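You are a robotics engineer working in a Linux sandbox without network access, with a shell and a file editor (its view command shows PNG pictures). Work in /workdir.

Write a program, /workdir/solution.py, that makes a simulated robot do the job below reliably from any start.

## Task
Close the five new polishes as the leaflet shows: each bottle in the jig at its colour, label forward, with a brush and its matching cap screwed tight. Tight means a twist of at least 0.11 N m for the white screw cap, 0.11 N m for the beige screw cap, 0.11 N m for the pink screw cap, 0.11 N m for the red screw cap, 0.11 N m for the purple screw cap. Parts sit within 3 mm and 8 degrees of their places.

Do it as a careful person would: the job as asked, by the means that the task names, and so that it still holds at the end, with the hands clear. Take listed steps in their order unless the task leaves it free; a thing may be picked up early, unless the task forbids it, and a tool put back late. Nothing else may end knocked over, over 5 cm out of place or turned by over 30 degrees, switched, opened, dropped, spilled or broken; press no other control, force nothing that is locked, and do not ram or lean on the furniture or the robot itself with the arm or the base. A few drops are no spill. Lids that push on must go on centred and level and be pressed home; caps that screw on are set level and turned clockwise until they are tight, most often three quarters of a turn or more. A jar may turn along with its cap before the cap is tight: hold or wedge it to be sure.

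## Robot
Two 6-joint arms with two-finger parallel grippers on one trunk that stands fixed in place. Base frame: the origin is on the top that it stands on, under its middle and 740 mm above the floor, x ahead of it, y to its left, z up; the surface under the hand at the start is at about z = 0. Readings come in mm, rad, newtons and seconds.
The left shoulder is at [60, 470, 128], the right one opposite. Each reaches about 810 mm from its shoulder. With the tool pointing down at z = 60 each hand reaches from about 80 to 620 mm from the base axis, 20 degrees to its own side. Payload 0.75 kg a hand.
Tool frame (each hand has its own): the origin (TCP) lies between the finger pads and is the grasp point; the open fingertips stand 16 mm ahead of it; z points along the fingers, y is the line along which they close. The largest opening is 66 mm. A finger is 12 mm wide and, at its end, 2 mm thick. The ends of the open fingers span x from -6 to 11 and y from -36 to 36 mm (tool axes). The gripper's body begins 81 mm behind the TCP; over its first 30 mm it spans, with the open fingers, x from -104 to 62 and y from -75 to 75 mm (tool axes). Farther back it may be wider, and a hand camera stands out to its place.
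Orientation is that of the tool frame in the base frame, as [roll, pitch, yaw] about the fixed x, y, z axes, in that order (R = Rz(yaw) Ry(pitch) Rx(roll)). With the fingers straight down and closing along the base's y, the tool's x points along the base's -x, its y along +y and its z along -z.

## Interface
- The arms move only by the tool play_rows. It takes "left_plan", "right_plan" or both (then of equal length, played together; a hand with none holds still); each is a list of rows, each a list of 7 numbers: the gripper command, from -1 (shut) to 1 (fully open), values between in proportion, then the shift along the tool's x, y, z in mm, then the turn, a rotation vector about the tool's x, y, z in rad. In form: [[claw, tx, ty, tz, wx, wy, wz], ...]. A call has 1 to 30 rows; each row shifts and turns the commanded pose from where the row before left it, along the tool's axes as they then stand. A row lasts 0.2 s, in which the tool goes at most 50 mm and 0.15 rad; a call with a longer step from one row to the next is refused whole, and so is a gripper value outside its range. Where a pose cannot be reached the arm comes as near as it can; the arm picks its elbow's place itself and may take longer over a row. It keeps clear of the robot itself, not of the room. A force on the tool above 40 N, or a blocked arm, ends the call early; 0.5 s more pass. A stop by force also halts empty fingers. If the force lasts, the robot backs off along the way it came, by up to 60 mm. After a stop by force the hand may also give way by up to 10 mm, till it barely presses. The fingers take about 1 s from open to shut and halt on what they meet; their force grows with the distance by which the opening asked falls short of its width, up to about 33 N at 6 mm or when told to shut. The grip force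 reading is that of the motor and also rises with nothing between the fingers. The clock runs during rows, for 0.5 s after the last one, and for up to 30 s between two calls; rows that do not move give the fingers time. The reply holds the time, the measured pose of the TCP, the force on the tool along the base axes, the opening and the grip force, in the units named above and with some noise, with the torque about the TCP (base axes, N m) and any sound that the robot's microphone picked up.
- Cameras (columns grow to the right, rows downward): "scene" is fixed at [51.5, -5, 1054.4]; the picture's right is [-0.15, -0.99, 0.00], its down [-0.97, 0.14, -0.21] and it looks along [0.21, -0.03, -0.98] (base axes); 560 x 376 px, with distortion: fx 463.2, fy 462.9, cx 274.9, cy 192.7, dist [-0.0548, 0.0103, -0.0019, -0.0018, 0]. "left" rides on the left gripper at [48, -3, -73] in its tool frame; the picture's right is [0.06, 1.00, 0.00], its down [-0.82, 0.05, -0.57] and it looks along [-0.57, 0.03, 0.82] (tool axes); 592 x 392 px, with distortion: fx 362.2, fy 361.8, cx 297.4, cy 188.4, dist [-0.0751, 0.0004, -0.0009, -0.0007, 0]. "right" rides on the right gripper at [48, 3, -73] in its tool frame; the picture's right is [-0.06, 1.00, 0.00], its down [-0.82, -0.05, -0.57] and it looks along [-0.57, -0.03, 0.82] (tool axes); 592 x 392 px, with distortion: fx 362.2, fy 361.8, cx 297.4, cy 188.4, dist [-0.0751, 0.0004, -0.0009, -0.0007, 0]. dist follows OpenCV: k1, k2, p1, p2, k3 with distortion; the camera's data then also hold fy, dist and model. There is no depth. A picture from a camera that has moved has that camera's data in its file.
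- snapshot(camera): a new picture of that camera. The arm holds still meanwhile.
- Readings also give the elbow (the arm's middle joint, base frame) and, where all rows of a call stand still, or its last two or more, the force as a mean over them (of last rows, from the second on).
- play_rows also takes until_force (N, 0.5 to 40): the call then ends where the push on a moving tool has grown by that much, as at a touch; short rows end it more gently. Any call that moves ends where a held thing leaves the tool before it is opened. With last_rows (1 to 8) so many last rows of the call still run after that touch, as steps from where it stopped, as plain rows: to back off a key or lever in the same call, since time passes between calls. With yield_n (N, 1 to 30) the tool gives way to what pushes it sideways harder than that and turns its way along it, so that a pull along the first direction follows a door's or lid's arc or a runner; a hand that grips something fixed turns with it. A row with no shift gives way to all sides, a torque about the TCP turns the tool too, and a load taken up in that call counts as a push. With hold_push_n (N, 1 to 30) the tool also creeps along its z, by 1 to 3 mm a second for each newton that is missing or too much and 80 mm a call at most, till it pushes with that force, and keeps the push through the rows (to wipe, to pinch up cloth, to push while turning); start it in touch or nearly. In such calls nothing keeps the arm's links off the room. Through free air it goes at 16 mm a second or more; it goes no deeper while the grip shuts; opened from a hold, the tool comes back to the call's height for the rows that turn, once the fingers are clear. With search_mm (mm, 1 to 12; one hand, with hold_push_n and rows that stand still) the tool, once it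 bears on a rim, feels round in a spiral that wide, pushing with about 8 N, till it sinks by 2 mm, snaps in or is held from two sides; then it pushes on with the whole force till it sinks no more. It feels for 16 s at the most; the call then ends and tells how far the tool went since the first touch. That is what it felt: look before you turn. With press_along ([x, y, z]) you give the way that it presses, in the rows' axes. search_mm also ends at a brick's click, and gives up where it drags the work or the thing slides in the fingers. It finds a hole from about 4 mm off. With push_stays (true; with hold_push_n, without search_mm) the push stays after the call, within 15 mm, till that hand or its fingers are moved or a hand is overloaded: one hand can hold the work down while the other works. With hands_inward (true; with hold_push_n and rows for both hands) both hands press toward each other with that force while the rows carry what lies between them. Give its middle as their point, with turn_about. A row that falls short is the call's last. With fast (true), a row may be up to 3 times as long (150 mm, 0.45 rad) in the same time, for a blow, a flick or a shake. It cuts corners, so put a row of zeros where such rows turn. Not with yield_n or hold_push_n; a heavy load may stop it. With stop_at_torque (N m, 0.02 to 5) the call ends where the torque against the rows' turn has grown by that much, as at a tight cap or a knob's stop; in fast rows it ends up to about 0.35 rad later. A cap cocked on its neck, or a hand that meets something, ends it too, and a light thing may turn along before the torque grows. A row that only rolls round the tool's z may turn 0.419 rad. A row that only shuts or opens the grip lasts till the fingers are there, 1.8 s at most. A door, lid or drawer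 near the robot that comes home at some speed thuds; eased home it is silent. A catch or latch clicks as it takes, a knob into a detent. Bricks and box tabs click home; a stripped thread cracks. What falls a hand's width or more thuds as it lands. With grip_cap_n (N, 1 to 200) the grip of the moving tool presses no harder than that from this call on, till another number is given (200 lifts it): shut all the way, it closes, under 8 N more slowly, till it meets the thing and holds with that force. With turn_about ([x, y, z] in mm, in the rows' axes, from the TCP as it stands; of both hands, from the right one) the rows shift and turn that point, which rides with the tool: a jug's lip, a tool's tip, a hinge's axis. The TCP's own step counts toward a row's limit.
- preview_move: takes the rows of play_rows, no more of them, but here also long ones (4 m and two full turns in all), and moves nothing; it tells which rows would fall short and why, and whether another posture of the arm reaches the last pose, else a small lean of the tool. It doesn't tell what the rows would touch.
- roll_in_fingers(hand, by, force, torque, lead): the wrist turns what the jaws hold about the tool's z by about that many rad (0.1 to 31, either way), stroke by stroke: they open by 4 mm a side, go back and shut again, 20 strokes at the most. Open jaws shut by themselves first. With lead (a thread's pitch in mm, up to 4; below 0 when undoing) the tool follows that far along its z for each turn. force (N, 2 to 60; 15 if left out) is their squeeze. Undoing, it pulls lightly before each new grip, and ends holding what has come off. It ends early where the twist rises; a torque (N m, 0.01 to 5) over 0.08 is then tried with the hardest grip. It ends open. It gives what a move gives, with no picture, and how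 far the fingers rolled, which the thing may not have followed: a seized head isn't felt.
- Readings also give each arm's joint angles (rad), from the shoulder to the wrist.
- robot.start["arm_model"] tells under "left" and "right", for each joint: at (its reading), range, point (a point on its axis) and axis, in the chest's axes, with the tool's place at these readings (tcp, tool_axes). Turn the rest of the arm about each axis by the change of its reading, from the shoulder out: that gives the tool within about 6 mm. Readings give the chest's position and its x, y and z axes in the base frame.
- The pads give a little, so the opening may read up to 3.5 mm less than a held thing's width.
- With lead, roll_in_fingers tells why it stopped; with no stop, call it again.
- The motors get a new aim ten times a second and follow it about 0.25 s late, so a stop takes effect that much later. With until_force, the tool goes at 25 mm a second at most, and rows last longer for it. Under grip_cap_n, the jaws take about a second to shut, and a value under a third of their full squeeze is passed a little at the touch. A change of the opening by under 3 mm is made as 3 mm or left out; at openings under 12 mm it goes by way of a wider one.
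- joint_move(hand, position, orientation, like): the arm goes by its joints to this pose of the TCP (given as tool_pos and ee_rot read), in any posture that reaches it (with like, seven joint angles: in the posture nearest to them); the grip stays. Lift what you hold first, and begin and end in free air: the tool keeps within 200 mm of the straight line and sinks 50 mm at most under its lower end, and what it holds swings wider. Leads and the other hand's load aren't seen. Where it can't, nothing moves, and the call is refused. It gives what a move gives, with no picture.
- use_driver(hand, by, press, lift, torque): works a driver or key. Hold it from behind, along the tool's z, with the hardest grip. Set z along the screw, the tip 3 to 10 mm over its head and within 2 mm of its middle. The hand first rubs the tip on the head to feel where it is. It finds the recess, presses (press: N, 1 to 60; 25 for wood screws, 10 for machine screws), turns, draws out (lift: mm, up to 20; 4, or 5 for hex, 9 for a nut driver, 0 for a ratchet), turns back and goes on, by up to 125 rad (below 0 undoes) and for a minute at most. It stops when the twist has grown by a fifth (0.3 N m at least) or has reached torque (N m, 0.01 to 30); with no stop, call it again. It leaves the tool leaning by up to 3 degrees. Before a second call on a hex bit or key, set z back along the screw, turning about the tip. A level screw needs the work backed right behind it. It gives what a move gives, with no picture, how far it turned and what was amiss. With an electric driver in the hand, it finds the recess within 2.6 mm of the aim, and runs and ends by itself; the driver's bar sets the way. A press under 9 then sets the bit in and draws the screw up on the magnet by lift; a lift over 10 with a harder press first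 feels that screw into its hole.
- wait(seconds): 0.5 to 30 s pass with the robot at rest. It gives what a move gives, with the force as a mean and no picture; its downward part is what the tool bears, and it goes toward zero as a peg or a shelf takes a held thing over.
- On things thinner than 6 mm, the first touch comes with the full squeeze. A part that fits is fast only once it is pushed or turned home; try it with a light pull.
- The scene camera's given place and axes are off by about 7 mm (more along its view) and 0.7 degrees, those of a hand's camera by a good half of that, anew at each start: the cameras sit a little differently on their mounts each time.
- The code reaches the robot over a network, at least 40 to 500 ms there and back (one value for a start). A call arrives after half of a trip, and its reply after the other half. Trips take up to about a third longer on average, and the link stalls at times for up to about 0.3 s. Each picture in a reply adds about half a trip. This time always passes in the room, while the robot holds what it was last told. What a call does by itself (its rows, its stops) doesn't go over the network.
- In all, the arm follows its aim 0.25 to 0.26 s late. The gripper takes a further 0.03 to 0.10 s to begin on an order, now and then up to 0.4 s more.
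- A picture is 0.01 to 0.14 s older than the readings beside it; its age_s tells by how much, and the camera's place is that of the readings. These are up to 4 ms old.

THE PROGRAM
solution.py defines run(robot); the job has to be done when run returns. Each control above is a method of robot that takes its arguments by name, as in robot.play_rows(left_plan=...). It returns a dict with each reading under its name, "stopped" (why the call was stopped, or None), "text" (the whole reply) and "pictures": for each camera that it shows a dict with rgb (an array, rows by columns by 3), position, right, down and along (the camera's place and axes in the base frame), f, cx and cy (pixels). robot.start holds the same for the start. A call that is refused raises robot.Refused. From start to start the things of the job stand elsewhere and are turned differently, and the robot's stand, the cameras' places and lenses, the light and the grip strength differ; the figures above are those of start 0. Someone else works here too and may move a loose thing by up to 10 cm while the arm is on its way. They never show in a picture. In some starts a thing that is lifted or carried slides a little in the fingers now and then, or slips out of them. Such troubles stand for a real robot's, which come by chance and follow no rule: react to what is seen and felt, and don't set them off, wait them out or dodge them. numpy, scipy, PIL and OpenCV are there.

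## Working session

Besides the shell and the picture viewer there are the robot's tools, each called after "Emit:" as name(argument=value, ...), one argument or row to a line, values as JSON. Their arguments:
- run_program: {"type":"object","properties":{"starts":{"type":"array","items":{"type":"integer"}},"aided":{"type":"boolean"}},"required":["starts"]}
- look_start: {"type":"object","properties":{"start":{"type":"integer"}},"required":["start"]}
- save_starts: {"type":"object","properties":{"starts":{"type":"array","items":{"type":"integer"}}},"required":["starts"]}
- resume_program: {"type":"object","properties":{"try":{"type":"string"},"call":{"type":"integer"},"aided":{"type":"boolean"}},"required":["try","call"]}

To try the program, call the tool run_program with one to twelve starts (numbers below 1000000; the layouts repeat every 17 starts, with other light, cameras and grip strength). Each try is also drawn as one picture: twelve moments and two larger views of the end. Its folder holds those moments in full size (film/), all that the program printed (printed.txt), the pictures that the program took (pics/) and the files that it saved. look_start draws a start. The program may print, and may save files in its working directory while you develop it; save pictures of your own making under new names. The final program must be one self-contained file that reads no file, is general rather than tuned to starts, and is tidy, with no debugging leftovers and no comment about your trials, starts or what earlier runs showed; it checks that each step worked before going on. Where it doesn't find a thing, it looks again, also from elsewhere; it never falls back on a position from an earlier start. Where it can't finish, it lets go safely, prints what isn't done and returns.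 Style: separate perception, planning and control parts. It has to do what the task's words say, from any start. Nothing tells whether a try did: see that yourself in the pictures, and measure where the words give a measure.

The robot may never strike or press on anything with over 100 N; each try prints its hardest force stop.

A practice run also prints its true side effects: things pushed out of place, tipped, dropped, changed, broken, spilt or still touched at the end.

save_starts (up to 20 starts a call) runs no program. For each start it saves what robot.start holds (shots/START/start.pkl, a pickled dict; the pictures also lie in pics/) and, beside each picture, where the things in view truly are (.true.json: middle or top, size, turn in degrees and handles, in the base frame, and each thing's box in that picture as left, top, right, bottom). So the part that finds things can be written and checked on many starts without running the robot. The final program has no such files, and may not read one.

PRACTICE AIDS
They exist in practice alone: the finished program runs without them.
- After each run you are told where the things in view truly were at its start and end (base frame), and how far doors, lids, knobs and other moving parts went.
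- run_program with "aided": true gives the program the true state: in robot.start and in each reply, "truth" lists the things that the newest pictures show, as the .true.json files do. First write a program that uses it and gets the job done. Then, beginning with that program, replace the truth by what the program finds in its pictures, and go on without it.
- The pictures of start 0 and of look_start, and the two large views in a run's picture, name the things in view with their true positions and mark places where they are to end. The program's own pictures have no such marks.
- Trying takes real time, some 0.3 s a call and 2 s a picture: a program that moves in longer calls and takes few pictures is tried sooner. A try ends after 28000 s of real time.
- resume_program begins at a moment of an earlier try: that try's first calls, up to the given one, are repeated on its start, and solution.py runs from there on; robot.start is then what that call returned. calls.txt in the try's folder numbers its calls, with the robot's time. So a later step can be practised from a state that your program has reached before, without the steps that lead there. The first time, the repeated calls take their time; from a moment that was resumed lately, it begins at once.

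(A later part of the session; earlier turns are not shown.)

```bash
cd /workdir/dev/src; cat d_things* j_job*
```

```text
# ======================================================================================================================
# Perception: finding the things
# ======================================================================================================================

def blobs(view, mask, z, least, most):
    """Middles, at the height z, of the mask's patches whose area in square mm lies within the bounds."""
    mask = cv2.medianBlur(mask.astype(np.uint8) & view.free, 3)
    _, _, stats, middles = cv2.connectedComponentsWithStats(cv2.morphologyEx(mask, cv2.MORPH_CLOSE, np.ones((5, 5))))
    points = view.on_level(np.nan_to_num(middles), z)[1:]
    area = stats[1:, cv2.CC_STAT_AREA] / view.scale(points) ** 2
    return points[(area > least) & (area < most)]


def colour_scores(views, points, poses, colour, unseen=0.0):
    """For each pose, the share of these points that show in this colour (one for all, or one for each)."""
    placed, few = apply(poses, points), 0.2 * len(points)
    agree = sum(view.has_colour(placed, colour).sum(1) for view in views)
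    return (agree + few * unseen) / (sum(view.shows(placed).sum(1) for view in views) + few)


def row_poses(points, places):
    """Level poses that put two neighbours in a row of places on two of the points."""
    pitch = np.linalg.norm(places[1] - places[0])
    return [shift(*(a + b)[:2] / 2) @ turn(Z, bearing(b - a)) @ shift(*-(p + q)[:2] / 2)
            for a, b in itertools.permutations(points, 2) if abs(np.linalg.norm(b - a) / pitch - 1) < 0.15
            for p, q in zip(places, places[1:])]


def on_table(slide, spin):
    """The prior for a thing that is known to lie flat at its height."""
    return trust([slide, slide, 0.3, 0.1, 0.1, spin])


def find_jig(view, near=None):
    """The jig in one picture, by its row of coloured dots, trusting the camera's place only roughly."""
    guesses = row_poses(blobs(view, view.mask(*TINTED), DOTS[0, Z], 30, 300), DOTS) + ([] if near is None else [near])
    if not guesses:
        return None
    dots, colours = np.vstack([circle(3, 0, 4) + dot for dot in DOTS[1:]]), np.repeat(TINTED, 4)
    guesses = np.array(guesses)
    scores = edge_scores([view], JIG[::2], guesses, 7) + colour_scores([view], dots, guesses, colours)
    fits = [fit_outline([view], JIG, guesses[i], trust([12, 12, 12, 3, 3, 4]), (7, 5, 3, 2, 1.3, 1))
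            for i in np.argsort(-scores)[:3]]
    fits = [fit for fit in fits if fit.quality > 0.6 and fit.shown > 0.35
            and colour_scores([view], dots, fit.pose[None], colours)[0] > 0.4]
    return max(fits, key=lambda fit: fit.quality * (fit.shown + 1), default=None)


def calibrate(sightings, jig):
    """Set the arms' errors so that all sightings (view, jig in the camera's frame, information) agree.

    Returns the jig's pose and each sighting's misfit.
    """
    models = list({view.model: None for view, _, _ in sightings})
    size = len(ArmModel.SPREAD)
    jitter = np.diag([0.35, 0.35, 0.45, 0.002, 0.002, 0.002]) ** 2
    roots = np.array([np.linalg.cholesky(np.linalg.inv(np.linalg.inv(information + 1e-6 * np.eye(6)) + jitter)).T
                      for _, _, information in sightings])
    q, seen = np.array([view.q for view, _, _ in sightings]), np.array([local for _, local, _ in sightings])

    def level(x):
        return shift(*x[-3:-1]) @ turn(Z, x[-1] / 100)

    def misfits(x):
        cameras = np.zeros_like(seen)
        for i, model in enumerate(models):
            model.set_errors(x[i * size:(i + 1) * size] * ArmModel.SPREAD)
            own = np.array([view.model is model for view, _, _ in sightings])
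            cameras[own] = model.camera(q[own])
        return np.einsum("nij,nj->ni", roots, gap(cameras @ seen, level(x)))

    def residuals(x):
        misfit = misfits(x)
        softened = misfit / (1 + (misfit ** 2).sum(1, keepdims=True) / 25) ** 0.35
        return np.r_[softened.ravel(), x[:-3]]

    errors = np.concatenate([model.errors / ArmModel.SPREAD for model in models])
    start = np.r_[errors, jig[:2, 3], 100 * bearing(jig[:3, X])]
    solution = least_squares(residuals, start, max_nfev=30).x
    return level(solution), np.linalg.norm(misfits(solution), axis=1)


def find_leaflet(views):
    """The leaflet, by its cream sheet and its frames; it may stand anywhere ahead and face the robot more or less."""
    sheet = apply(SHEET, np.column_stack(grid(np.linspace(-195, 195, 14), np.linspace(-145, 40, 8), [0])))
    around = np.column_stack(grid(np.linspace(-240, 240, 13), [-15], [0]))
    around = np.vstack([around, apply(SHEET, np.column_stack(grid([-225, 225], np.linspace(-140, 0, 4), [0])))])
    best = shift(450) @ turn(Z, -np.pi / 2)
    for reaches, count in (((180, 300, 0.7), 15), ((30, 45, 0.1), 9), ((9, 12, 0.03), 7)):
        x, y, yaw = grid(*(np.linspace(-reach, reach, count) for reach in reaches))
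        poses = shift(x, y) @ best @ turn(Z, yaw)
        placed = apply(poses, np.vstack([sheet, around]))
        cream = sum(view.shows(placed) * (view.has_colour(placed, WHITE) - 0.5) for view in views)
        scores = cream @ np.r_[np.ones(len(sheet)), np.full(len(around), -2.0)]
        best = poses[np.argmax(scores)]
    poses = fit_outline(views, LEAFLET, best, on_table(10, 3), (7, 4, 2)).pose @ shift(np.arange(-90, 91, 4))
    fit = fit_outline(views, LEAFLET, poses[np.argmax(edge_scores(views, LEAFLET, poses, 7))], on_table(10, 3), (4, 2))
    return fit.pose if colour_scores(views, sheet, fit.pose[None], WHITE)[0] > 0.4 else None


def find_rack(views):
    """The black rack, by the row of bright brush heads on it."""
    guesses, heads = [], HOLES + [0, 0, 47]
    for view in views:
        spots = cv2.morphologyEx(np.log(view.rgb[..., 1] + 0.02), cv2.MORPH_TOPHAT, np.ones((35, 35))) > 0.55
        guesses += row_poses(blobs(view, spots & ~view.mask(*TINTED), heads[0, Z], 50, 300), heads)
    if not guesses:
        return None
    views = sorted(views, key=lambda view: -view.shows(np.array(guesses)[:, :3, 3]).mean())[:8]
    scores = edge_scores(views, RACK[::2], np.array(guesses), 7, unseen=1.0)
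    fits = [fit_outline(views, RACK, guesses[i], on_table(6, 3), (5, 3, 1.5)) for i in np.argsort(-scores)[:3]]
    best = max(fits, key=lambda fit: fit.quality)
    return best.pose if best.quality > 0.4 else None


@dataclass(eq=False)
class Part:
    """A bottle, brush or cap, and what is known of it."""
    kind: Kind
    colour: int
    pose: np.ndarray = None                     # None while it has not been found
    last: np.ndarray = None                     # where it was last seen, while it is missing
    sunk: float = -1.0                          # up to this height it is hidden in what holds it
    oriented: bool = False                      # whether its label's side, or its mouth's end, is known
    views: list = field(default_factory=list)   # views of it where it is now
    looks: int = 0                              # how many of these were taken from close by
    pocket: int = None                          # where it has been set in
    turned: float = 0.0                         # how far it has been screwed on
    tight: bool = False

    def __str__(self):
        return "brush" if self.kind is BRUSHES else f"{COLOURS[self.colour]} {self.kind.name}"

    @property
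    def nested(self):
        return self.sunk > 0 or self.pocket is not None

    @property
    def middle(self):
        """The middle of as much of it as shows."""
        return apply(self.pose, [0, 0, self.mid_height])[0]

    @property
    def mid_height(self):
        return (max(self.sunk, 0) + self.kind.height) / 2

    @property
    def core(self):
        return apply(self.pose, self.kind.core.mean(0))[0]

    @property
    def outline(self):
        return self.kind.outline[self.kind.outline[:, Z] > self.sunk]


def silhouette(view, part, pose):
    return cv2.convexHull(view.project(apply(pose, part.outline[::3, POINT])).astype(np.int32))


def cover(view, part, pose):
    """The part's silhouette in pixels that show, the share of them in its colour, and that share just around it."""
    hull, pace = silhouette(view, part, pose), int(np.clip(2 * view.scale(pose[:3, 3]), 2, 10))
    inside, near, far = (np.zeros(view.free.shape, np.uint8) for _ in range(3))
    for mask, width in ((inside, 1), (near, 2 * pace), (far, 5 * pace)):
        cv2.polylines(cv2.fillConvexPoly(mask, hull, 1), [hull], True, 1, width)
    inside, ring, match = (inside & view.free) > 0, (far & ~near & view.free) > 0, view.mask(part.colour)
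    return inside.sum(), (match & inside).sum() / (inside.sum() + 1), (match & ring).sum() / (ring.sum() + 1)


def evenness(view, points):
    """From 0 to 1, how nearly these points show in one shade."""
    shades = view.sample(view.lab, view.project(points)) * View.LAB_UNIT
    return np.clip(2 - np.linalg.norm(shades.std(0)) / 2.5, 0, 1)


def likeness(views, part, fit):
    """How much the pictures look like the part at the fitted pose: near 1 for the part itself, under 0.5 for none."""
    if part.kind is BRUSHES and part.pocket is not None:    # an empty neck has much the same outline, but no plain top
        top = apply(fit.pose, BRUSH_TOP)
        return (fit.quality + 0.15) * np.mean([evenness(view, top) for view in views if view.shows(top).all()] or [0])
    if part.kind is BRUSHES:
        aside = [view for view in views if part.sunk < 0 and unit(view.eye - fit.pose[:3, 3]) @ fit.pose[:3, Z] < 0.975]
        dark, pale = (float(np.squeeze(colour_scores(aside, points, fit.pose[None], colour, unseen=1.0)))
                      for points, colour in ((BRUSHES.core, BLACK), (STEM, PALE)))
        return (fit.quality + 0.15) * min(1.0, dark / 0.5) * min(1.0, pale / 0.85, fit.shown / 0.4)
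    area, fill, spill = np.array([cover(view, part, fit.pose) for view in views]).T
    fill, spill = (area @ share / (area.sum() + 1) for share in (fill, spill))
    return (fit.quality + 0.3 * fill - spill * (part.sunk < 0)) * min(1.0, fill / 0.25, fit.shown / 0.4)


def best_views(views, point, count):
    """The sharpest few views that show the neighbourhood of a point."""
    around = point + circle(14, 0, 8)
    worth = [view.shows(around).mean() ** 3 * view.scale(point) for view in views]
    return [views[i] for i in np.argsort(worth)[::-1][:count] if worth[i] > 0.1]


def fit_about(views, part, pose, height, prior, spreads):
    """Fit a part, the prior applying to the point at this height on its axis."""
    centred = part.outline - np.r_[0, 0, height, np.zeros(10)]
    fit = fit_outline(views, centred, pose @ shift(z=height), prior, spreads)
    fit.pose = fit.pose @ shift(z=-height)
    return fit


def is_upright(pose):
    return abs(pose[Z, Z]) > 0.95


def refit(views, part, pose, slide=3.0, rise=1.5, tilt=0.2):
    """A part's pose and likeness, by a pose that may be off by about slide, rise and tilt (degrees)."""
    prior = trust([slide, slide, rise, tilt, tilt, 8])
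    if not part.kind.square:
        prior += trust([np.inf] * 5 + [0.2], pose[:3, :3])
    fit = fit_about(views, part, pose, part.mid_height, prior, (3, 2, 1.3, 1))
    return fit.pose, likeness(views, part, fit)


def best_first(pairs):
    return sorted(pairs, key=lambda pair: -pair[1])


def colouring(views, part, poses):
    """For each pose, from 0 to 1, how well the colours there suit the part."""
    scores = colour_scores(views, part.kind.core, poses, part.colour)
    return scores * colour_scores(views, STEM, poses, PALE) ** 2 if part.kind is BRUSHES else scores


def rough_scores(views, part, poses):
    """A quick measure of how much the pictures look like the part at each pose."""
    return edge_scores(views, part.outline[::3], poses, 3, unseen=0.3) + 0.3 * colouring(views, part, poses)


def wander(views, part, pose, spread, count=250):
    """The most likely pose about a guess, found by random steps of this spread (angles in degrees) that narrow."""
    random, centre = np.random.default_rng(0), shift(*part.kind.core.mean(0))
    best = (pose @ centre)[None]
    for scale in 0.65 ** np.arange(6):
        steps = scale * np.r_[spread[:3], np.radians(spread[3:])] * random.normal(size=(count, 6))
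        trials = np.concatenate([best, nudge(best[random.integers(len(best), size=count)], steps)])
        best = trials[np.argsort(-rough_scores(views, part, trials @ inverse(centre)))[:10]]
    return best[0] @ inverse(centre)


def rest_poses(kind, rest, level, eye, points, yaws):
    """Poses of a part that rests in this way on a level, its core on the ray from the eye through one of the points."""
    (tilt, height), (index, yaw) = rest, grid(range(len(points)), yaws)
    poses = shift(z=level + height) @ turn(Z, yaw) @ turn(Y, np.radians(tilt)) @ inverse(kind.middle)
    cores, rays = apply(poses, kind.core.mean(0))[:, 0], points[index] - eye
    return shift(*(eye + rays * (cores[:, Z:] - eye[Z]) / rays[:, Z:] - cores).T) @ poses


def fit_resting(views, part, point, levels):
    """The best few poses and likenesses of a part that rests on one of the levels, near the point in the first view."""
    kind, guesses = part.kind, []
    around = point + min(kind.width / 2, 9) * np.column_stack(grid(np.linspace(-1, 1, 7), np.linspace(-1, 1, 7), [0]))
    for rest, level in itertools.product(kind.rests, levels):
        span = 2 * np.pi if rest[0] else np.pi / 2 if kind.square else 0.1
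        yaws = np.arange(0, span, np.pi / (36 if kind is BRUSHES else 12))
        poses = rest_poses(kind, rest, level, views[0].eye, around, yaws)
        poses = poses[np.argsort(-colouring(views, part, poses))[:max(49, len(poses) // 4)]]
        scores = rough_scores(views, part, poses)
        guesses.append((poses[np.argmax(scores)], scores.max()))
    return best_first(refit(views, part, pose) for pose, _ in best_first(guesses)[:4])


def fit_leaning(views, part, guess):
    """The pose and likeness of a part that may lean on something; one that nearly stands is taken to stand."""
    pose, like = refit(views, part, wander(views, part, guess, [4, 4, 7, 25, 25, 25]), rise=3, tilt=6)
    if abs(pose[Z, Z]) < 0.985:
        return pose, like
    upright = nudge(pose @ part.kind.middle, np.r_[0, 0, 0, np.cross(pose[:3, Z], UP) * np.sign(pose[Z, Z])])
    return refit(views, part, upright @ inverse(part.kind.middle))


def fit_loose(views, part, levels):
    """The pose and likeness of a loose part that is known only roughly, by two views or more."""
    fits = fit_resting(views, part, part.core, levels)
    if len(views) > 1 and fits[0][1] < part.kind.likeness + 0.15:
        pose, like = best_first(fit_leaning(views, part, guess) for guess, _ in fits)[0]
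        if like > fits[0][1] + 0.1:
            return pose, like
    return fits[0]


def colour_spots(views, part, is_open_ground):
    """Places on open ground where the part's colour shows as it would on the part."""
    def seen_in(view):
        if part.kind is BRUSHES:
            return bristle_spots(view, part)
        return blobs(view, view.mask(part.colour), 20.0, 170, 2600)

    points = np.array([point for view in views for point in seen_in(view) if is_open_ground(point, view.eye)])
    spots = []
    for point in points:
        if all(np.linalg.norm(point - spot) > 14 for spot in spots):
            near = points[np.linalg.norm(points - point, axis=1) < 14]
            spots.append(point if part.kind is BRUSHES else np.median(near, 0))
    return spots


def bristle_spots(view, brush):
    """The dark spots from which something like a brush extends, the most likely first."""
    rows, columns = np.nonzero(view.mask(BLACK)[::3, ::3])
    if not len(rows):
        return np.zeros((0, 3))
    points = view.on_level(3 * np.c_[columns, rows], 6.0)
    points = points[np.unique(np.round(points / 4), axis=0, return_index=True)[1]]
    worth = np.zeros(len(points))
    for rest in BRUSHES.rests:
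        yaws = np.arange(0, 6.28 if rest[0] else 0.1, np.pi / 18)
        poses = rest_poses(BRUSHES, rest, BOARD_TOP / 2, view.eye, points, yaws)
        scores = edge_scores([view], brush.outline[::9], poses, 5, unseen=0.5) * colouring([view], brush, poses)
        worth = np.maximum(worth, scores.reshape(len(points), -1).max(1))
    return points[np.argsort(-worth)[:np.count_nonzero(worth > 0.03)]]


def fit_held(view, part, hold, margin):
    """The pose in the tool frame of a part that was held like this, and whether it has slid.

    It counts as having slid where another pose fits the picture better by the margin.
    """
    def merit(fit):
        points, colours = BRISTLES_ON_STEM
        bristles = colour_scores([view], points, fit.pose[None], colours, 0.8)[0] if part.kind is BRUSHES else 0.0
        return fit.quality + 0.4 * bristles

    height = part.kind.pinches[0][0]
    prior = trust([1.0, 0.5, 1.0, 0.3, 0.7, 0.3], view.tool[:3, :3])
    pinch = hold @ shift(z=height)
    x, z, pitch = grid(np.arange(-6, 6.1, 1.0), np.arange(-6, 10.1, 1.0), np.radians(np.arange(-30, 30.1, 2.5)))
    slid = view.tool @ shift(x + pinch[X, 3], pinch[Y, 3], z + pinch[Z, 3]) @ turn(Y, pitch)
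    slid = slid @ make_pose(hold[:3, :3], [0, 0, 0]) @ shift(z=-height)
    scores = edge_scores([view], part.outline[::4], slid, 3)
    kept, *others = (fit_about([view], part, guess, height, prior, (4, 3, 2, 1.3))
                     for guess in [view.tool @ hold, *slid[np.argsort(-scores)[:3]]])
    best = max(others, key=merit)
    say('     alt',round(merit(kept),2),round(merit(best),2),(gap(inverse(view.tool)@best.pose@shift(z=height),pinch)*[1,1,1,57,57,57])[[0,2,4]])
    fit = best if merit(best) > merit(kept) + margin else kept
    return inverse(view.tool) @ fit.pose, fit is best


def unhidden(eye, points, obstacles):
    """Whether no obstacle lies between the eye and any of the points."""
    rays = points[:, None] + unit(eye - points)[:, None] * np.arange(4, 110, 4)[:, None]
    return all(distance(rays, obstacle).min() > 0 for obstacle in obstacles)


def sharpness(eye, face):
    """Pixels for each mm, about, of a flat face (a pose with z pointing out of it) where it is most foreshortened."""
    way = eye - face[:3, 3]
    return 362 * (way @ face[:3, Z]) / (way ** 2).sum(-1)


def label_evidence(view, face):
    """Above zero where a bottle's face shows a grey label with dark lines of text, below zero where it is blank."""
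    def blur(image, across, down):
        return cv2.GaussianBlur(image, (0, 0), across, sigmaY=down)

    def detail(image):
        return blur(image, 1.2, 1.2) - blur(image, 5, 5)

    x, y = np.meshgrid(np.arange(-15, 15.1, 0.5), np.arange(16, -18.1, -0.5))
    label = sum(shade * ((np.abs(x) < half_x) & (np.abs(y - row) < half_y))
                for shade, half_x, half_y, row in LABEL_PRINT)
    pixels = view.project(apply(face, np.c_[x.ravel(), y.ravel(), 0 * x.ravel()])).reshape(*x.shape, 2)
    red, green, blue = np.moveaxis(np.log(view.sample(view.rgb, pixels) + 0.02), -1, 0)
    match = cv2.matchTemplate(detail(red)[16:49, 8:53], detail(blur(label.astype(np.float32), 1, 1))[22:43, 12:49],
                              cv2.TM_CCOEFF_NORMED).max()
    tint = np.linalg.norm((np.stack([red, blue]) - green)[:, 24:42, 18:43].mean((1, 2)) - view.table_tint[:2])
    lines = np.abs(blur(green, 3, 1) - blur(green, 3, 3))[20:46, 18:43].mean()
    return 2 + 4.5 * match + np.log([lines + 0.003, tint + 0.1, sharpness(view.eye, face)]) @ [3.6, -4.3, -4.5]


def mouth_evidence(view, face):
    """Above zero where a cap's end shows a dark hole, below zero where it is closed."""
    def light(*radii):
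        points = apply(face, np.vstack([circle(radius, 0) for radius in radii]))
        return np.median(np.log(view.sample(view.rgb, view.project(points)).sum(1) + 0.03))

    return (light(8.3, 9) - light(1.5, 3, 4.5) - 0.22) / 0.1


def telling_faces(part):
    """The poses that a part might have for all that its outline tells, each with the face that would then be marked."""
    if part.kind is BOTTLES:
        return [(pose, pose @ LABEL) for pose in part.pose @ turn(Z, np.arange(4) * np.pi / 2)]
    return [(pose, pose @ turn(X, np.pi)) for pose in (part.pose, part.pose @ shift(z=CAPS.height) @ turn(Y, np.pi))]


def legibility(part, eye, face, obstacles):
    """From 0 to 1, how well the mark on a face can be made out from there."""
    least = 0.4 if part.kind is BOTTLES else 0.25
    share = np.clip((sharpness(eye, face) - least) / 0.3, 0, 1)
    return share if share > 0 and unhidden(eye, apply(face, rectangle(7, 6, 0)), obstacles) else 0.0


def face_evidence(part, views, obstacles):
    """For each telling face, what the views say for (+) or against (-) its bearing the label or the mouth."""
    read = label_evidence if part.kind is BOTTLES else mouth_evidence
    evidence = []
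    for _, face in telling_faces(part):
        weights = [(view, legibility(part, view.eye, face, obstacles)) for view in views
                   if view.shows(apply(face, rectangle(12, 11, 0, 5))).all()]
        evidence.append(sum(weight * np.clip(read(view, face), -1.6, 1.6) for view, weight in weights if weight))
    return np.clip(evidence, -2, 3)


# ======================================================================================================================
# The job
# ======================================================================================================================

class Job:
    """The leaflet's steps in their order: all bottles, all brushes, then the caps."""

    def __init__(self, robot):
        self.scene = Scene()
        self.robot = Robot(robot, self.scene)
        self.watch = Watch(self.robot, self.scene)
        self.handling = Handling(self.robot, self.watch, self.scene)
        self.set_back = False       # whether a step has failed since the jig was last looked at

    def plan(self, parts, pocket):
        move = plan([arm.model for arm in self.robot.arms], self.scene, parts, pocket)
        if move is None:
            parts[0].looks = 0
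            raise Setback(f"no hand can bring the {parts[0]} to its place")
        return move

    def advance(self, kind, pocket):
        """Make one move toward having a part of this kind in place at a pocket."""
        if self.set_back:
            self.set_back = False
            self.watch.follow_jig()
        self.watch.find_missing()
        if self.scene.lacking(pocket) is not kind:
            return
        parts = [part for part in self.scene.parts
                 if part.kind is kind and (part.pocket is None if kind is BRUSHES else part.colour == pocket)]
        known = [part for part in parts if part.pose is not None]
        part = self.plan(known, pocket).part if len(known) > 1 else (known or parts)[0]
        if part.pocket is not None:
            self.handling.screw(part)
            return
        self.watch.study(part)
        if part.pocket is None:
            move = self.plan([part], pocket)
            say('MOVE',part,pocket,move.model.hand,move.style.by.upper()*(move.style.by!='sides')+'NARROW'*(move.style.leeway<5),np.degrees(np.arcsin(np.clip(move.grip[Z,X],-1,1))).round(),np.degrees(np.arccos(-0.99999*move.grip[Z,Z])).round(),np.degrees(np.arccos(-0.99999*(part.pose@move.grip)[Z,Z])).round(),move.pocket is not None,round(move.worth,1),part.middle)
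            self.handling.carry(move)

    def persist(self, step, done):
        """Repeat a step until it has its effect, or has gone wrong or led nowhere too often."""
        patience = 12
        while patience > 0 and not done():
            try:
                step()
                patience -= 2
            except Setback as setback:
                print("setback:", setback)
                say('SETBACK',setback)
                self.handling.get_clear()
                self.set_back = True
                patience -= 3

    def work(self):
        scene = self.scene
        self.persist(self.watch.map_scene, lambda: scene.mapped)
        for kind, hand in ((BOTTLES, "left"), (BRUSHES, "right"), (CAPS, "right")) if scene.mapped else ():
            far_first = np.argsort(-np.linalg.norm(apply(scene.jig, POCKETS) - SHOULDER[hand], axis=1)).tolist()
            for pocket in 2 * far_first:
                self.persist(lambda: self.advance(kind, pocket), lambda: scene.lacking(pocket) is not kind)

    def finish(self):
        """Let go, take the hands away, and tell what has been done and what has not."""
        if self.handling.part is not None:
            self.handling.put_down()
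        for arm in self.robot.arms:
            self.persist(lambda: self.robot.park(arm), lambda: arm in self.robot.waiting)
        undone = {BOTTLES: "its bottle is not in the jig", BRUSHES: "it has no brush", CAPS: "its cap is not tight"}
        for pocket, colour in enumerate(COLOURS):
            kind = self.scene.lacking(pocket)
            print(f"{colour} polish:", f"not done, {undone[kind]}" if kind else "closed")
            say('RESULT',colour,kind and kind.name)


def run(robot):
    job = Job(robot)
    try:
        job.work()
    finally:
        job.finish()
```

```bash
cd /workdir; ls runs/033_start402/pics | grep png | tr '\n' ' '; echo; cat dev/sheet.py; cat dev/build.sh; head -5 runs/033_start402/calls.txt; wc -l runs/033_start402/calls.txt; cat runs/033_start402/pics/256*.json
```

```text
000_left.png 000_right.png 000_scene.png 004_left.png 006_left.png 009_left.png 011_left.png 014_left.png 016_left.png 019_left.png 021_left.png 025_right.png 027_right.png 030_right.png 033_right.png 035_right.png 038_right.png 040_right.png 043_right.png 048_left.png 050_left.png 053_left.png 055_left.png 058_left.png 060_left.png 063_left.png 065_left.png 068_left.png 070_left.png 074_right.png 077_right.png 080_right.png 082_right.png 085_right.png 087_right.png 090_right.png 092_right.png 095_right.png 097_right.png 1000_right.png 1005_right.png 1007_right.png 1013_right.png 101_left.png 1023_right.png 1026_right.png 104_left.png 1057_right.png 109_right.png 111_right.png 128_right.png 132_left.png 134_left.png 137_left.png 142_right.png 144_right.png 154_right.png 158_right.png 161_right.png 168_right.png 179_right.png 182_right.png 185_left.png 188_left.png 191_left.png 194_left.png 203_left.png 206_left.png 208_left.png 211_left.png 220_left.png 224_right.png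 228_left.png 231_left.png 235_left.png 243_left.png 247_left.png 252_left.png 256_left.png 275_left.png 278_right.png 280_right.png 284_right.png 287_right.png 289_right.png 291_right.png 293_right.png 295_right.png 297_right.png 302_right.png 305_right.png 314_right.png 318_right.png 321_right.png 326_right.png 335_right.png 338_right.png 340_right.png 346_right.png 348_right.png 352_right.png 357_right.png 366_right.png 368_right.png 370_right.png 373_right.png 376_right.png 384_right.png 388_right.png 390_right.png 393_right.png 404_right.png 407_right.png 409_right.png 415_right.png 418_left.png 421_left.png 430_left.png 434_left.png 436_left.png 441_left.png 451_left.png 455_left.png 458_left.png 461_left.png 469_left.png 474_left.png 477_left.png 482_left.png 492_left.png 495_left.png 498_right.png 500_right.png 502_right.png 504_right.png 507_right.png 512_right.png 521_right.png 523_right.png 525_right.png 528_right.png 532_right.png 538_right.png 540_right.png 542_right.png 544_right.png 547_right.png 552_right.png 554_right.png 556_right.png 558_right.png 563_right.png 567_right.png 575_right.png 577_right.png 579_right.png 582_right.png 585_right.png 594_right.png 597_right.png 599_right.png 606_right.png 624_right.png 627_right.png 630_right.png 633_right.png 636_right.png 644_right.png 648_right.png 650_right.png 654_right.png 673_right.png 676_right.png 678_right.png 681_right.png 684_right.png 692_right.png 695_right.png 699_right.png 703_right.png 720_right.png 723_right.png 725_right.png 728_right.png 731_right.png 739_right.png 743_right.png 745_right.png 751_right.png 765_right.png 768_right.png 771_right.png 774_right.png 781_right.png 784_right.png 786_right.png 788_right.png 800_right.png 804_left.png 843_left.png 847_right.png 850_right.png 853_right.png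 861_right.png 865_right.png 867_right.png 871_right.png 881_right.png 884_right.png 921_right.png 924_right.png 929_right.png 936_right.png 939_right.png 941_right.png 945_right.png 953_right.png 956_right.png 986_right.png 989_right.png 992_right.png 
import sys,glob,cv2,numpy as np,os
run=sys.argv[1]; ims=[]
W=int(os.environ.get('W',400)); C=int(os.environ.get('C',4))
for n in sys.argv[2:]:
    f=glob.glob(f'/workdir/runs/{run}/pics/{int(n):03d}_*.png')[0]; im=cv2.imread(f); im=cv2.resize(im,(W,W*392//592),interpolation=cv2.INTER_AREA)
    cv2.putText(im,os.path.basename(f)[:-4],(4,16),0,0.55,(0,255,255),2); ims.append(im)
while len(ims)%C: ims.append(ims[0]*0)
cv2.imwrite('/workdir/dev/a.png',np.vstack([np.hstack(ims[i:i+C]) for i in range(0,len(ims),C)]))
cd /workdir/dev; cat src/[a-z]_*.py devlog.py > ../solution.py; python -m pyflakes ../solution.py 2>/dev/null; python -c "compile(open('/workdir/solution.py').read(),'s','exec')"; wc -l ../solution.py
1 2.9 s play_rows
2 6.6 s play_rows
3 6.9 s snapshot
4 9.6 s play_rows
5 9.8 s snapshot
993 runs/033_start402/calls.txt
{"position": [255.7, -65.0, 145.1], "right": [-0.0135, 0.9999, -0.0073], "down": [0.824, 0.0153, 0.5663], "along": [0.5664, 0.0016, -0.8241], "f": 362.2, "cx": 297.4, "cy": 188.4, "fy": 361.8, "dist": [-0.0751, 0.0004, -0.0009, -0.0007, 0], "model": "radial", "age_s": 0.083}
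```

```bash
cd /workdir; python - <<'E'
import os
calls=[l.split() for l in open('runs/033_start402/calls.txt')]
snaps=[(int(c[0]),float(c[1])) for c in calls if c[3]=='snapshot']
pics=sorted([(int(f.split('_')[0]),f) for f in os.listdir('runs/033_start402/pics') if f.endswith('png') and not f.startswith('000')])
print(len(snaps),len(pics))
for s,p in zip(snaps,pics):
    if 200<p[0]<330: print(s,p[1])
E
sed -n 195,242p runs/033_start402/calls.txt
```

```text
218 218
(169, 355.7) 203_left.png
(172, 363.8) 206_left.png
(174, 366.0) 208_left.png
(177, 369.6) 211_left.png
(185, 381.1) 220_left.png
(188, 391.5) 224_right.png
(192, 401.4) 228_left.png
(195, 409.1) 231_left.png
(198, 412.4) 235_left.png
(206, 423.5) 243_left.png
(210, 431.8) 247_left.png
(214, 437.1) 252_left.png
(218, 441.9) 256_left.png
(235, 487.2) 275_left.png
(238, 498.2) 278_right.png
(240, 502.5) 280_right.png
(244, 510.3) 284_right.png
(246, 515.3) 287_right.png
(248, 519.5) 289_right.png
(250, 523.6) 291_right.png
(252, 529.3) 293_right.png
(254, 533.1) 295_right.png
(256, 538.1) 297_right.png
(260, 549.9) 302_right.png
(263, 553.1) 305_right.png
(272, 565.6) 314_right.png
(276, 576.0) 318_right.png
(278, 578.2) 321_right.png
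(283, 584.5) 326_right.png
195 409.1 s snapshot
196 410.8 s play_rows
197 412.2 s play_rows
198 412.4 s snapshot
199 414.4 s play_rows
200 415.7 s play_rows
201 417.1 s play_rows
202 418.4 s play_rows
203 419.8 s play_rows
204 421.5 s play_rows
205 423.2 s play_rows
206 423.5 s snapshot
207 428.7 s play_rows
208 430.1 s play_rows
209 431.4 s play_rows
210 431.8 s snapshot
211 434.1 s play_rows
212 435.5 s play_rows
213 436.8 s play_rows
214 437.1 s snapshot
215 439.0 s play_rows
216 440.4 s play_rows
217 441.7 s play_rows
218 441.9 s snapshot
219 443.8 s play_rows
220 445.2 s play_rows
221 446.5 s play_rows
222 447.9 s play_rows
223 449.2 s play_rows
224 450.6 s play_rows
225 451.9 s play_rows
226 459.8 s play_rows
227 461.1 s play_rows
228 462.5 s play_rows
229 479.4 s play_rows
230 480.7 s play_rows
231 482.1 s play_rows
232 483.5 s play_rows
233 485.2 s play_rows
234 487.0 s play_rows
235 487.2 s snapshot
236 493.4 s play_rows
237 498.0 s play_rows
238 498.2 s snapshot
239 502.3 s play_rows
240 502.5 s snapshot
241 503.9 s play_rows
242 505.1 s play_rows
```

```bash
cd /workdir/dev; cp /workdir/solution.py /workdir/dev/solution_final_A_copy.py; md5sum /workdir/solution.py solution_final_A.py; cat devlog.py; cat src/f_plan*
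```

```text
29fc4a9e18af81f0f0f7dd632d5e25a0  /workdir/solution.py
29fc4a9e18af81f0f0f7dd632d5e25a0  solution_final_A.py


import pickle as _pk, time as _tm
_N=[0]; _OUT=open('out.txt','w'); _LOGF=open('log.pkl','wb'); _TRUTH={}
np.set_printoptions(precision=2,suppress=True,linewidth=200,legacy='1.25')
def say(*a): print(f'[{_N[0]-1}]',*a,file=_OUT,flush=True)
def _log(n,k,r):
    r=dict(r); r['pictures']={c:{**p,'rgb':cv2.imencode('.png',p['rgb'])[1]} for c,p in r.get('pictures',{}).items()}
    _pk.dump((n,k,r),_LOGF); _LOGF.flush(); _N[0]+=1
    if 'truth' in r: _TRUTH['last']=r['truth']
class _Spy:
    def __init__(s,r): s.r=r; s.start=r.start; s.Refused=r.Refused; _log('start',{},r.start)
    def __getattr__(s,n):
        f=getattr(s.r,n)
        def g(**k):
            r=f(**k); _log(n,k,r)
            if r.get('stopped') or 'sound' in r.get('text',''): say('   !!',str(r.get('stopped'))[:75],[l for l in r['text'].split('\n') if 'sound' in l])
            return r
        return g
_run=run
def run(robot):
    t=_tm.process_time()
    try: _run(_Spy(robot))
    except Exception:
        import traceback; say(traceback.format_exc()); print('CRASH',traceback.format_exc().strip().split('\n')[-1])
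    finally:
        import resource; say('cpu',_tm.process_time()-t,'MB',resource.getrusage(0).ru_maxrss//1024)


# ======================================================================================================================
# Planning: the scene, grips and moves
# ======================================================================================================================

TIP, PAD = FINGER[0, 0], 3.2    # z of the fingertips and x of their middle, in the tool frame
LEEWAY = 9.0                    # how much wider than a part the fingers open
STANDOFF = 45.0                 # how far above a grip the hand arrives and leaves
SAG = 25.0                      # the most by which an outstretched arm arrives too low, and some room
BASES = {hand: column(*SHOULDER[hand][:2], 104, 82) for hand in HANDS}
ROBOT = [column(0, 0, 50, 50), column(0, 0, 40, 100), column(0, 0, 21, 1100), *BASES.values(),
         *(column(*SHOULDER[hand][:2], 55, 180) for hand in HANDS)]


class Scene:
    """Where the things are, as far as that is known."""

    def __init__(self):
        self.jig = self.rack = self.leaflet = None
        self.mapped = False
        self.bottles, self.caps = ([Part(kind, colour) for colour in range(5)] for kind in (BOTTLES, CAPS))
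        self.brushes = [Part(BRUSHES, BLACK, oriented=True) for _ in range(5)]
        self.no_room = []       # ground that is not bare table

    @property
    def parts(self):
        return self.bottles + self.brushes + self.caps

    def seat(self, kind, pocket, turned=0.0):
        """The pose of a part that has been set in its place and, if it is a cap, screwed on by this angle."""
        screwed = min(THREAD_PITCH * turned / (2 * np.pi), THREAD_LENGTH)
        return self.jig @ shift(*POCKETS[pocket, :2], kind.seat - screwed)

    def lacking(self, pocket):
        """The kind of part that is next to be put in or tightened at a pocket; None once its polish is closed."""
        filled = [part.kind for part in self.parts if part.pocket == pocket and (part.tight or part.kind is not CAPS)]
        return next((kind for kind in (BOTTLES, BRUSHES, CAPS) if kind not in filled), None)

    def nests(self, part):
        """A missing part as it would be in each free hole or place that it may have fallen into."""
        kind = part.kind
        pockets = [i for i in range(5) if self.lacking(i) is kind and (kind is not CAPS or i == part.colour)]
        places = [(self.seat(kind, i, part.turned), None if kind is BOTTLES else i) for i in pockets]
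        if kind is BRUSHES:
            places += [(self.rack @ shift(*hole), None) for hole in HOLES]
        taken = [other.pose[:3, 3] for other in self.parts if other.kind is kind and other.pose is not None]
        return [Part(kind, part.colour, pose, sunk=kind.sunk, pocket=pocket) for pose, pocket in places
                if all(np.linalg.norm(pose[:3, 3] - other) > 15 for other in taken)]

    def levels(self, kind, point):
        """The heights of what a part may rest on near a point."""
        tops = [(self.jig, JIG_SIZE)]
        if kind is BRUSHES:
            tops += [(self.rack, RACK_SIZE), (self.jig, [*JIG_SIZE[:2], BOTTLES.seat + BOTTLES.height])]
        return [0.0, BOARD_TOP] + [size[Z] for pose, size in tops if distance(point * [1, 1, 0], box(pose, size)) < 25]

    def stand(self):
        """The leaflet on its stand or, until that has been found, all the space that it could fill."""
        if self.leaflet is None:
            return box(shift(400) @ turn(Z, -np.pi / 2) @ turn(X, np.radians(54)), (700, 340, 200), (0, 170, -100))
        return box(self.leaflet @ SHEET, (*SHEET_SIZE + [30, 10], 200), (0, 0, -95))

    def furniture(self):
        """The robot, the things that stay where they are, and the space beyond the ends of the surveyed table."""
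        right_end = -530 if self.rack is None else self.rack[Y, 3] - 355
        beyond_the_ends = [box(shift(690, right_end - 200), (1000, 400, 2000)), box(shift(y=805), (2000, 400, 2000))]
        things = ROBOT + [self.stand()] + beyond_the_ends
        if self.jig is not None:
            things.append(box(self.jig, JIG_SIZE, (0, 0, JIG_SIZE[Z] / 2)))
        if self.rack is not None:
            things.append(box(self.rack, RACK_SIZE, (0, 0, RACK_SIZE[Z] / 2)))
            things.append(box(self.rack, BOARD_SIZE * [1, 1, 2], BOARD_MIDDLE, 10))
        return things

    def bodies(self, *left_out):
        return [box(part.pose, (2 * half, 2 * half, top - foot), (0, 0, (foot + top) / 2), 4.5 if half == 14 else half)
                for part in self.parts if part.pose is not None and part not in left_out
                for half, foot, top in part.kind.sections]

    def obstacles(self, *left_out):
        """All that a hand must keep clear of; until the parts have been mapped, all the space they could fill."""
        unknown = [] if self.mapped else [box(shift(), (1200, 1400, 140))]
        return self.furniture() + self.bodies(*left_out) + unknown

    def has_room(self, part, *rivals):
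        """Whether a part could be where it is thought to be without standing in something else."""
        axis = apply(part.pose, np.linspace(2, part.kind.height - 2, 8)[:, None] * UP)
        room = min(distance(axis, obstacle).min() for obstacle in self.furniture() + self.bodies(part, *rivals))
        taken = any(np.linalg.norm(other.middle - part.middle) < 8 for other in self.parts
                    if other.pose is not None and other.kind is part.kind and other is not part and other not in rivals)
        return not taken and (part.nested or room > part.kind.width / 2 - 12)

    def is_open_ground(self, point, eye):
        """Whether a part could lie there: on the table, not in the robot, and not hidden by the leaflet."""
        along, behind, _ = apply(inverse(self.leaflet), point)[0]
        return (-60 < point[X] < 600 and abs(point[Y]) < 620
                and not (behind > -8 and abs(along) < SHEET_SIZE[X] / 2 + 15)
                and distance(np.linspace(point, eye, 40), self.stand()).min() > 0
                and min(distance(point, obstacle) for obstacle in ROBOT) > 0)

    def free_spots(self, part, count=6):
        """Well spread places on the bare table with the most room around them."""
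        points = np.column_stack(grid(np.arange(90, 400, 20), np.arange(-380, 381, 20), [2.0]))
        room = np.min([distance(points, obstacle) for obstacle in self.obstacles(part) + self.no_room], 0)
        worth = np.minimum(room, 75) - 0.03 * np.abs(points[:, Y]) - 0.03 * np.abs(points[:, X] - 230)
        spots = []
        for i in np.argsort(-worth):
            apart = all(np.linalg.norm(points[i] - spot) > 90 for spot in spots)
            if room[i] > 32 and apart and self.is_open_ground(points[i], points[i] + 200 * UP):
                spots.append(points[i])
        return spots[:count]


def held_spheres(kind, hold):
    """A held part as spheres in the tool frame."""
    rows = [[0, 0, z, half * (1.25 if half == 14 else 1)] for half, foot, top in kind.sections
            for z in np.linspace(foot + 0.7 * half, top - 0.7 * half, 4)]
    return np.c_[apply(hold, np.array(rows)[:, :3]), np.array(rows)[:, 3]]


@dataclass(frozen=True)
class Style:
    """A way to take a part: by its "sides", "ends" or "stem", the fingers opening wider than that by the leeway."""
    kind: Kind
    by: str = "sides"
    leeway: float = LEEWAY

    @property
    def width(self):
        return {"sides": self.kind.width, "ends": self.kind.height, "stem": STEM_WIDTH}[self.by]

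    @property
    def opening(self):
        return self.width + self.leeway

    def grips(self):
        """Tool poses in the part's frame, and how much each is disliked; with little leeway, also off its middle."""
        kind, cramped, dislike = self.kind, self.leeway < LEEWAY, 0.07 * (LEEWAY - self.leeway)
        if self.by == "ends":
            asides = [-5, 0, 5] if cramped else [0]
            side, flip, depth, aside = grid(np.arange(0, 6.28, np.pi / 18), [0, np.pi], [7, 5], asides)
            poses = kind.middle @ turn(Z, side) @ turn(X, np.pi / 2) @ turn(Z, flip)
            return poses @ shift(aside - PAD, 0, depth - TIP), dislike + 0.05 * (10 - depth) + 0.02 * np.abs(aside)
        pinches = np.array(STEM_PINCHES if self.by == "stem" else kind.pinches + cramped * kind.end_pinches)
        sides = np.arange(4 if kind.square else 1) * np.pi / 2
        side, lean, choice = grid(sides, np.radians(kind.leans), range(len(pinches)))
        height, depth = pinches[choice].T
        if self.by == "stem":
            dislike += 0.2 + 0.06 * choice ** 2
        else:
            dislike += 0.35 * np.where(choice < len(kind.pinches), choice, 0.5)
        dislike += np.clip(-lean, 0, 0.4) * (1 if kind is BRUSHES else 0.1)     # the camera then misses the lower end
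        return shift(z=height) @ attitude(side, lean) @ shift(-PAD, 0, depth - TIP), dislike


def twins(kind, pose):
    """The poses that come to the same; for a part that lies, only those that let the fingers close about level."""
    if kind.square:
        return pose[None]
    if is_upright(pose):
        return pose @ turn(Z, np.arange(0, 6.28, np.pi / 12))
    return pose @ turn(Z, bearing(pose[Z]) + np.add(*grid([0, np.pi], np.radians([0, -12, 12, -24, 24]))))


def ease(model, tools, opening, obstacles):
    """How easily an arm works at these tool poses and on the way down to them: up to 3, or -inf where it cannot."""
    flat = tools.reshape(-1, 4, 4)
    body = hand_spheres(opening)
    result = np.full(len(flat), -np.inf)
    room = np.min([joint_room(model.joints(raised(model, flat, height))) for height in (0, STANDOFF + 20)], 0)
    able = np.flatnonzero((room > 0.07) & (apply(flat, body[-20:, :3])[..., Z].min(1) > 15))
    low = clearance(model, flat[able], body, obstacles, 4)
    able, low = able[low > 0.8], low[low > 0.8]
    above = np.min([clearance(model, raised(model, flat[able], height), body, obstacles, 8)
                    for height in (8, 22, STANDOFF)], 0)
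    value = np.minimum(low / 3, 1) + above / 8 + np.minimum(room[able] / 0.3, 1)
    lean = np.arccos(np.clip(-flat[able, Z, Z], -1, 1))
    value -= 0.6 * lean + 1.5 * np.maximum(lean - 0.9, 0) + 1.5 * np.abs(flat[able, Z, Y])
    for height in (0, STANDOFF):        # the robot keeps clear of its base by its own readings
        as_read = forward(model.hand, model.joints(raised(model, flat[able], height)))[1]
        spare = (distance(apply(as_read, body[:, :3]), BASES[model.hand]) - body[:, 3]).min(1, initial=24)
        value -= (24 - spare) / 20 + np.maximum(14 - spare, 0) / 8
    for mishap in model.mishaps:
        value -= np.exp(-((gap(flat[able], mishap) / [25, 25, 25, 0.3, 0.3, 0.3]) ** 2).sum(1))
    result[able] = np.where(above > 0.8, value, -np.inf)
    return result.reshape(tools.shape[:-2])


@dataclass
class Move:
    """One hand takes a part with this grip (its pose in the part's frame) and sets it at the goal."""
    model: ArmModel
    part: Part
    style: Style
    grip: np.ndarray
    twin: np.ndarray    # the twin of the part's frame, in that frame, to which the grip is squared
    goal: np.ndarray
    pocket: int         # None where the part is only laid down, to be taken anew
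    worth: float


class Planner:
    """Finds how a part, taken in one style, gets to a goal."""

    def __init__(self, models, scene, part, style):
        self.models, self.scene, self.part, self.style = models, scene, part, style
        self.grips, self.dislike = style.grips()
        self.obstacles = scene.obstacles(part)
        lowest = apply(part.pose, part.kind.outline[:, POINT])[:, Z].min()
        if BOARD_TOP / 2 < lowest < 1.5 * BOARD_TOP and part.kind is not CAPS and part.sunk < 0:
            self.obstacles.append(column(*part.middle[:2], 45, BOARD_TOP))
        below = [level for level in scene.levels(part.kind, part.middle) if level < lowest + 2.5]
        too_low = max([level + 0.3 - lowest for level in below] + [0])
        self.taking = {model: self.rate(model, shift(z=too_low) @ part.pose) for model in models}

    def rate(self, model, pose, among=None):
        """The ease of each grip (columns) on each twin (rows) of a pose; only grips among the given ones are rated."""
        poses = twins(self.part.kind, pose)
        among = np.ones(len(self.grips), bool) if among is None else among
        result = np.full((len(poses), len(self.grips)), -np.inf)
        if among.any():
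            result[:, among] = ease(model, poses[:, None] @ self.grips[among], self.style.opening, self.obstacles)
        return result

    def worth(self, first, second):
        first, second = first.max(0), second.max(0)
        return 0.6 * np.minimum(first, second) + 0.2 * (first + second) - self.dislike

    def move(self, goal, pocket):
        """The best single move to the goal, or None."""
        moves = []
        for model, taking in self.taking.items():
            worth = self.worth(taking, self.rate(model, goal, np.isfinite(taking.max(0))))
            best = np.argmax(worth)
            if np.isfinite(worth[best]):
                twin = inverse(self.part.pose) @ twins(self.part.kind, self.part.pose)[np.argmax(taking[:, best])]
                grip = twin @ self.grips[best]
                moves.append(Move(model, self.part, self.style, grip, twin, goal, pocket, worth[best]))
        return max(moves, key=lambda move: move.worth, default=None)

    def stopovers(self, goal):
        """Poses on the bare table, each with the worth of the best move from there to the goal."""
        setting = {model: self.rate(model, goal) for model in self.models}
        return best_first((rest, max(self.worth(self.rate(model, rest, np.isfinite(there.max(0))), there).max()
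                                     for model, there in setting.items()))
                          for rest in table_rests(self.scene, self.part, self.part.kind.steady))

    def detour(self, stopovers):
        """The best move to one of the stopovers, worth no more than the move that is to follow; or None."""
        best = None
        for rest, onward in stopovers:
            if onward <= (best.worth if best else -np.inf):
                break
            move = self.move(rest, None)
            if move and (best is None or move.worth > best.worth):
                best, move.worth = move, min(move.worth, onward)
        return best


def plan(models, scene, parts, pocket):
    """The best next move that brings one of these parts toward a pocket, or None.

    A part goes by way of the open table where no grip suits both ends, where it lies in a tight spot, and where it is
    not known which way round it is.
    """
    def merit(move):
        return move.worth - 0.5 * (move.pocket is None)

    kind = parts[0].kind
    goal = scene.seat(kind, pocket)
    planners = [Planner(models, scene, part, Style(kind)) for part in parts]
    moves = [planner.move(goal, pocket) for planner in planners if planner.part.oriented]
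    for planner in planners[:2]:
        if not any(move and move.worth > 1.85 for move in moves):
            stopovers = planner.stopovers(goal)
            moves.append(planner.detour(stopovers))
            if max(taking.max() for taking in planner.taking.values()) < 1.5:
                anywhere = [(rest, max(onward, 1.5)) for rest, onward in stopovers]
                ways = ["sides"] if is_upright(planner.part.pose) else ["sides", "stem" if kind is BRUSHES else "ends"]
                moves += [Planner(models, scene, planner.part, Style(kind, by, leeway)).detour(anywhere)
                          for by in ways for leeway in (LEEWAY, LEEWAY / 2)]
    return max(filter(None, moves), key=merit, default=None)


def table_rests(scene, part, ways):
    """Poses in which a part may be put down on the bare table, in the first few of the ways in which it can rest."""
    for spot, (tilt, height) in itertools.product(scene.free_spots(part), part.kind.rests[:ways]):
        yaws = np.arange(0, 6.28, np.pi / 6) if tilt or part.kind.square else [0.0]
        for yaw, roll in itertools.product(yaws, np.arange(4 if tilt and part.kind.square else 1) * np.pi / 2):
            middle = shift(*spot[:2], height) @ turn(Z, yaw) @ turn(Y, np.radians(tilt)) @ turn(Z, roll)
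            yield middle @ inverse(part.kind.middle)


def screwing_sweep(model, cap, opening, obstacles):
    """An upright tool pose on the cap and the widest turn of the wrist that is free from there; None if none is."""
    q = model.joints(cap @ shift(z=CAPS.height - 5) @ attitude(0.0, 0.0))
    if np.isnan(q).any():
        return None, 0.0
    angles = np.linspace(-2.8, 2.8, 57)
    tools = model.tool(np.c_[np.tile(q[:5], (len(angles), 1)), angles])
    body = hand_spheres(opening)
    free = np.min([clearance(model, shift(z=height) @ tools, body, obstacles) for height in (-7, 0, 25)], 0) > 3
    runs = [list(run) for is_free, run in itertools.groupby(range(len(angles)), lambda i: free[i]) if is_free]
    if not runs:
        return None, 0.0
    run = max(runs, key=len)
    return tools[run[0]], angles[run[-1]] - angles[run[0]]
```

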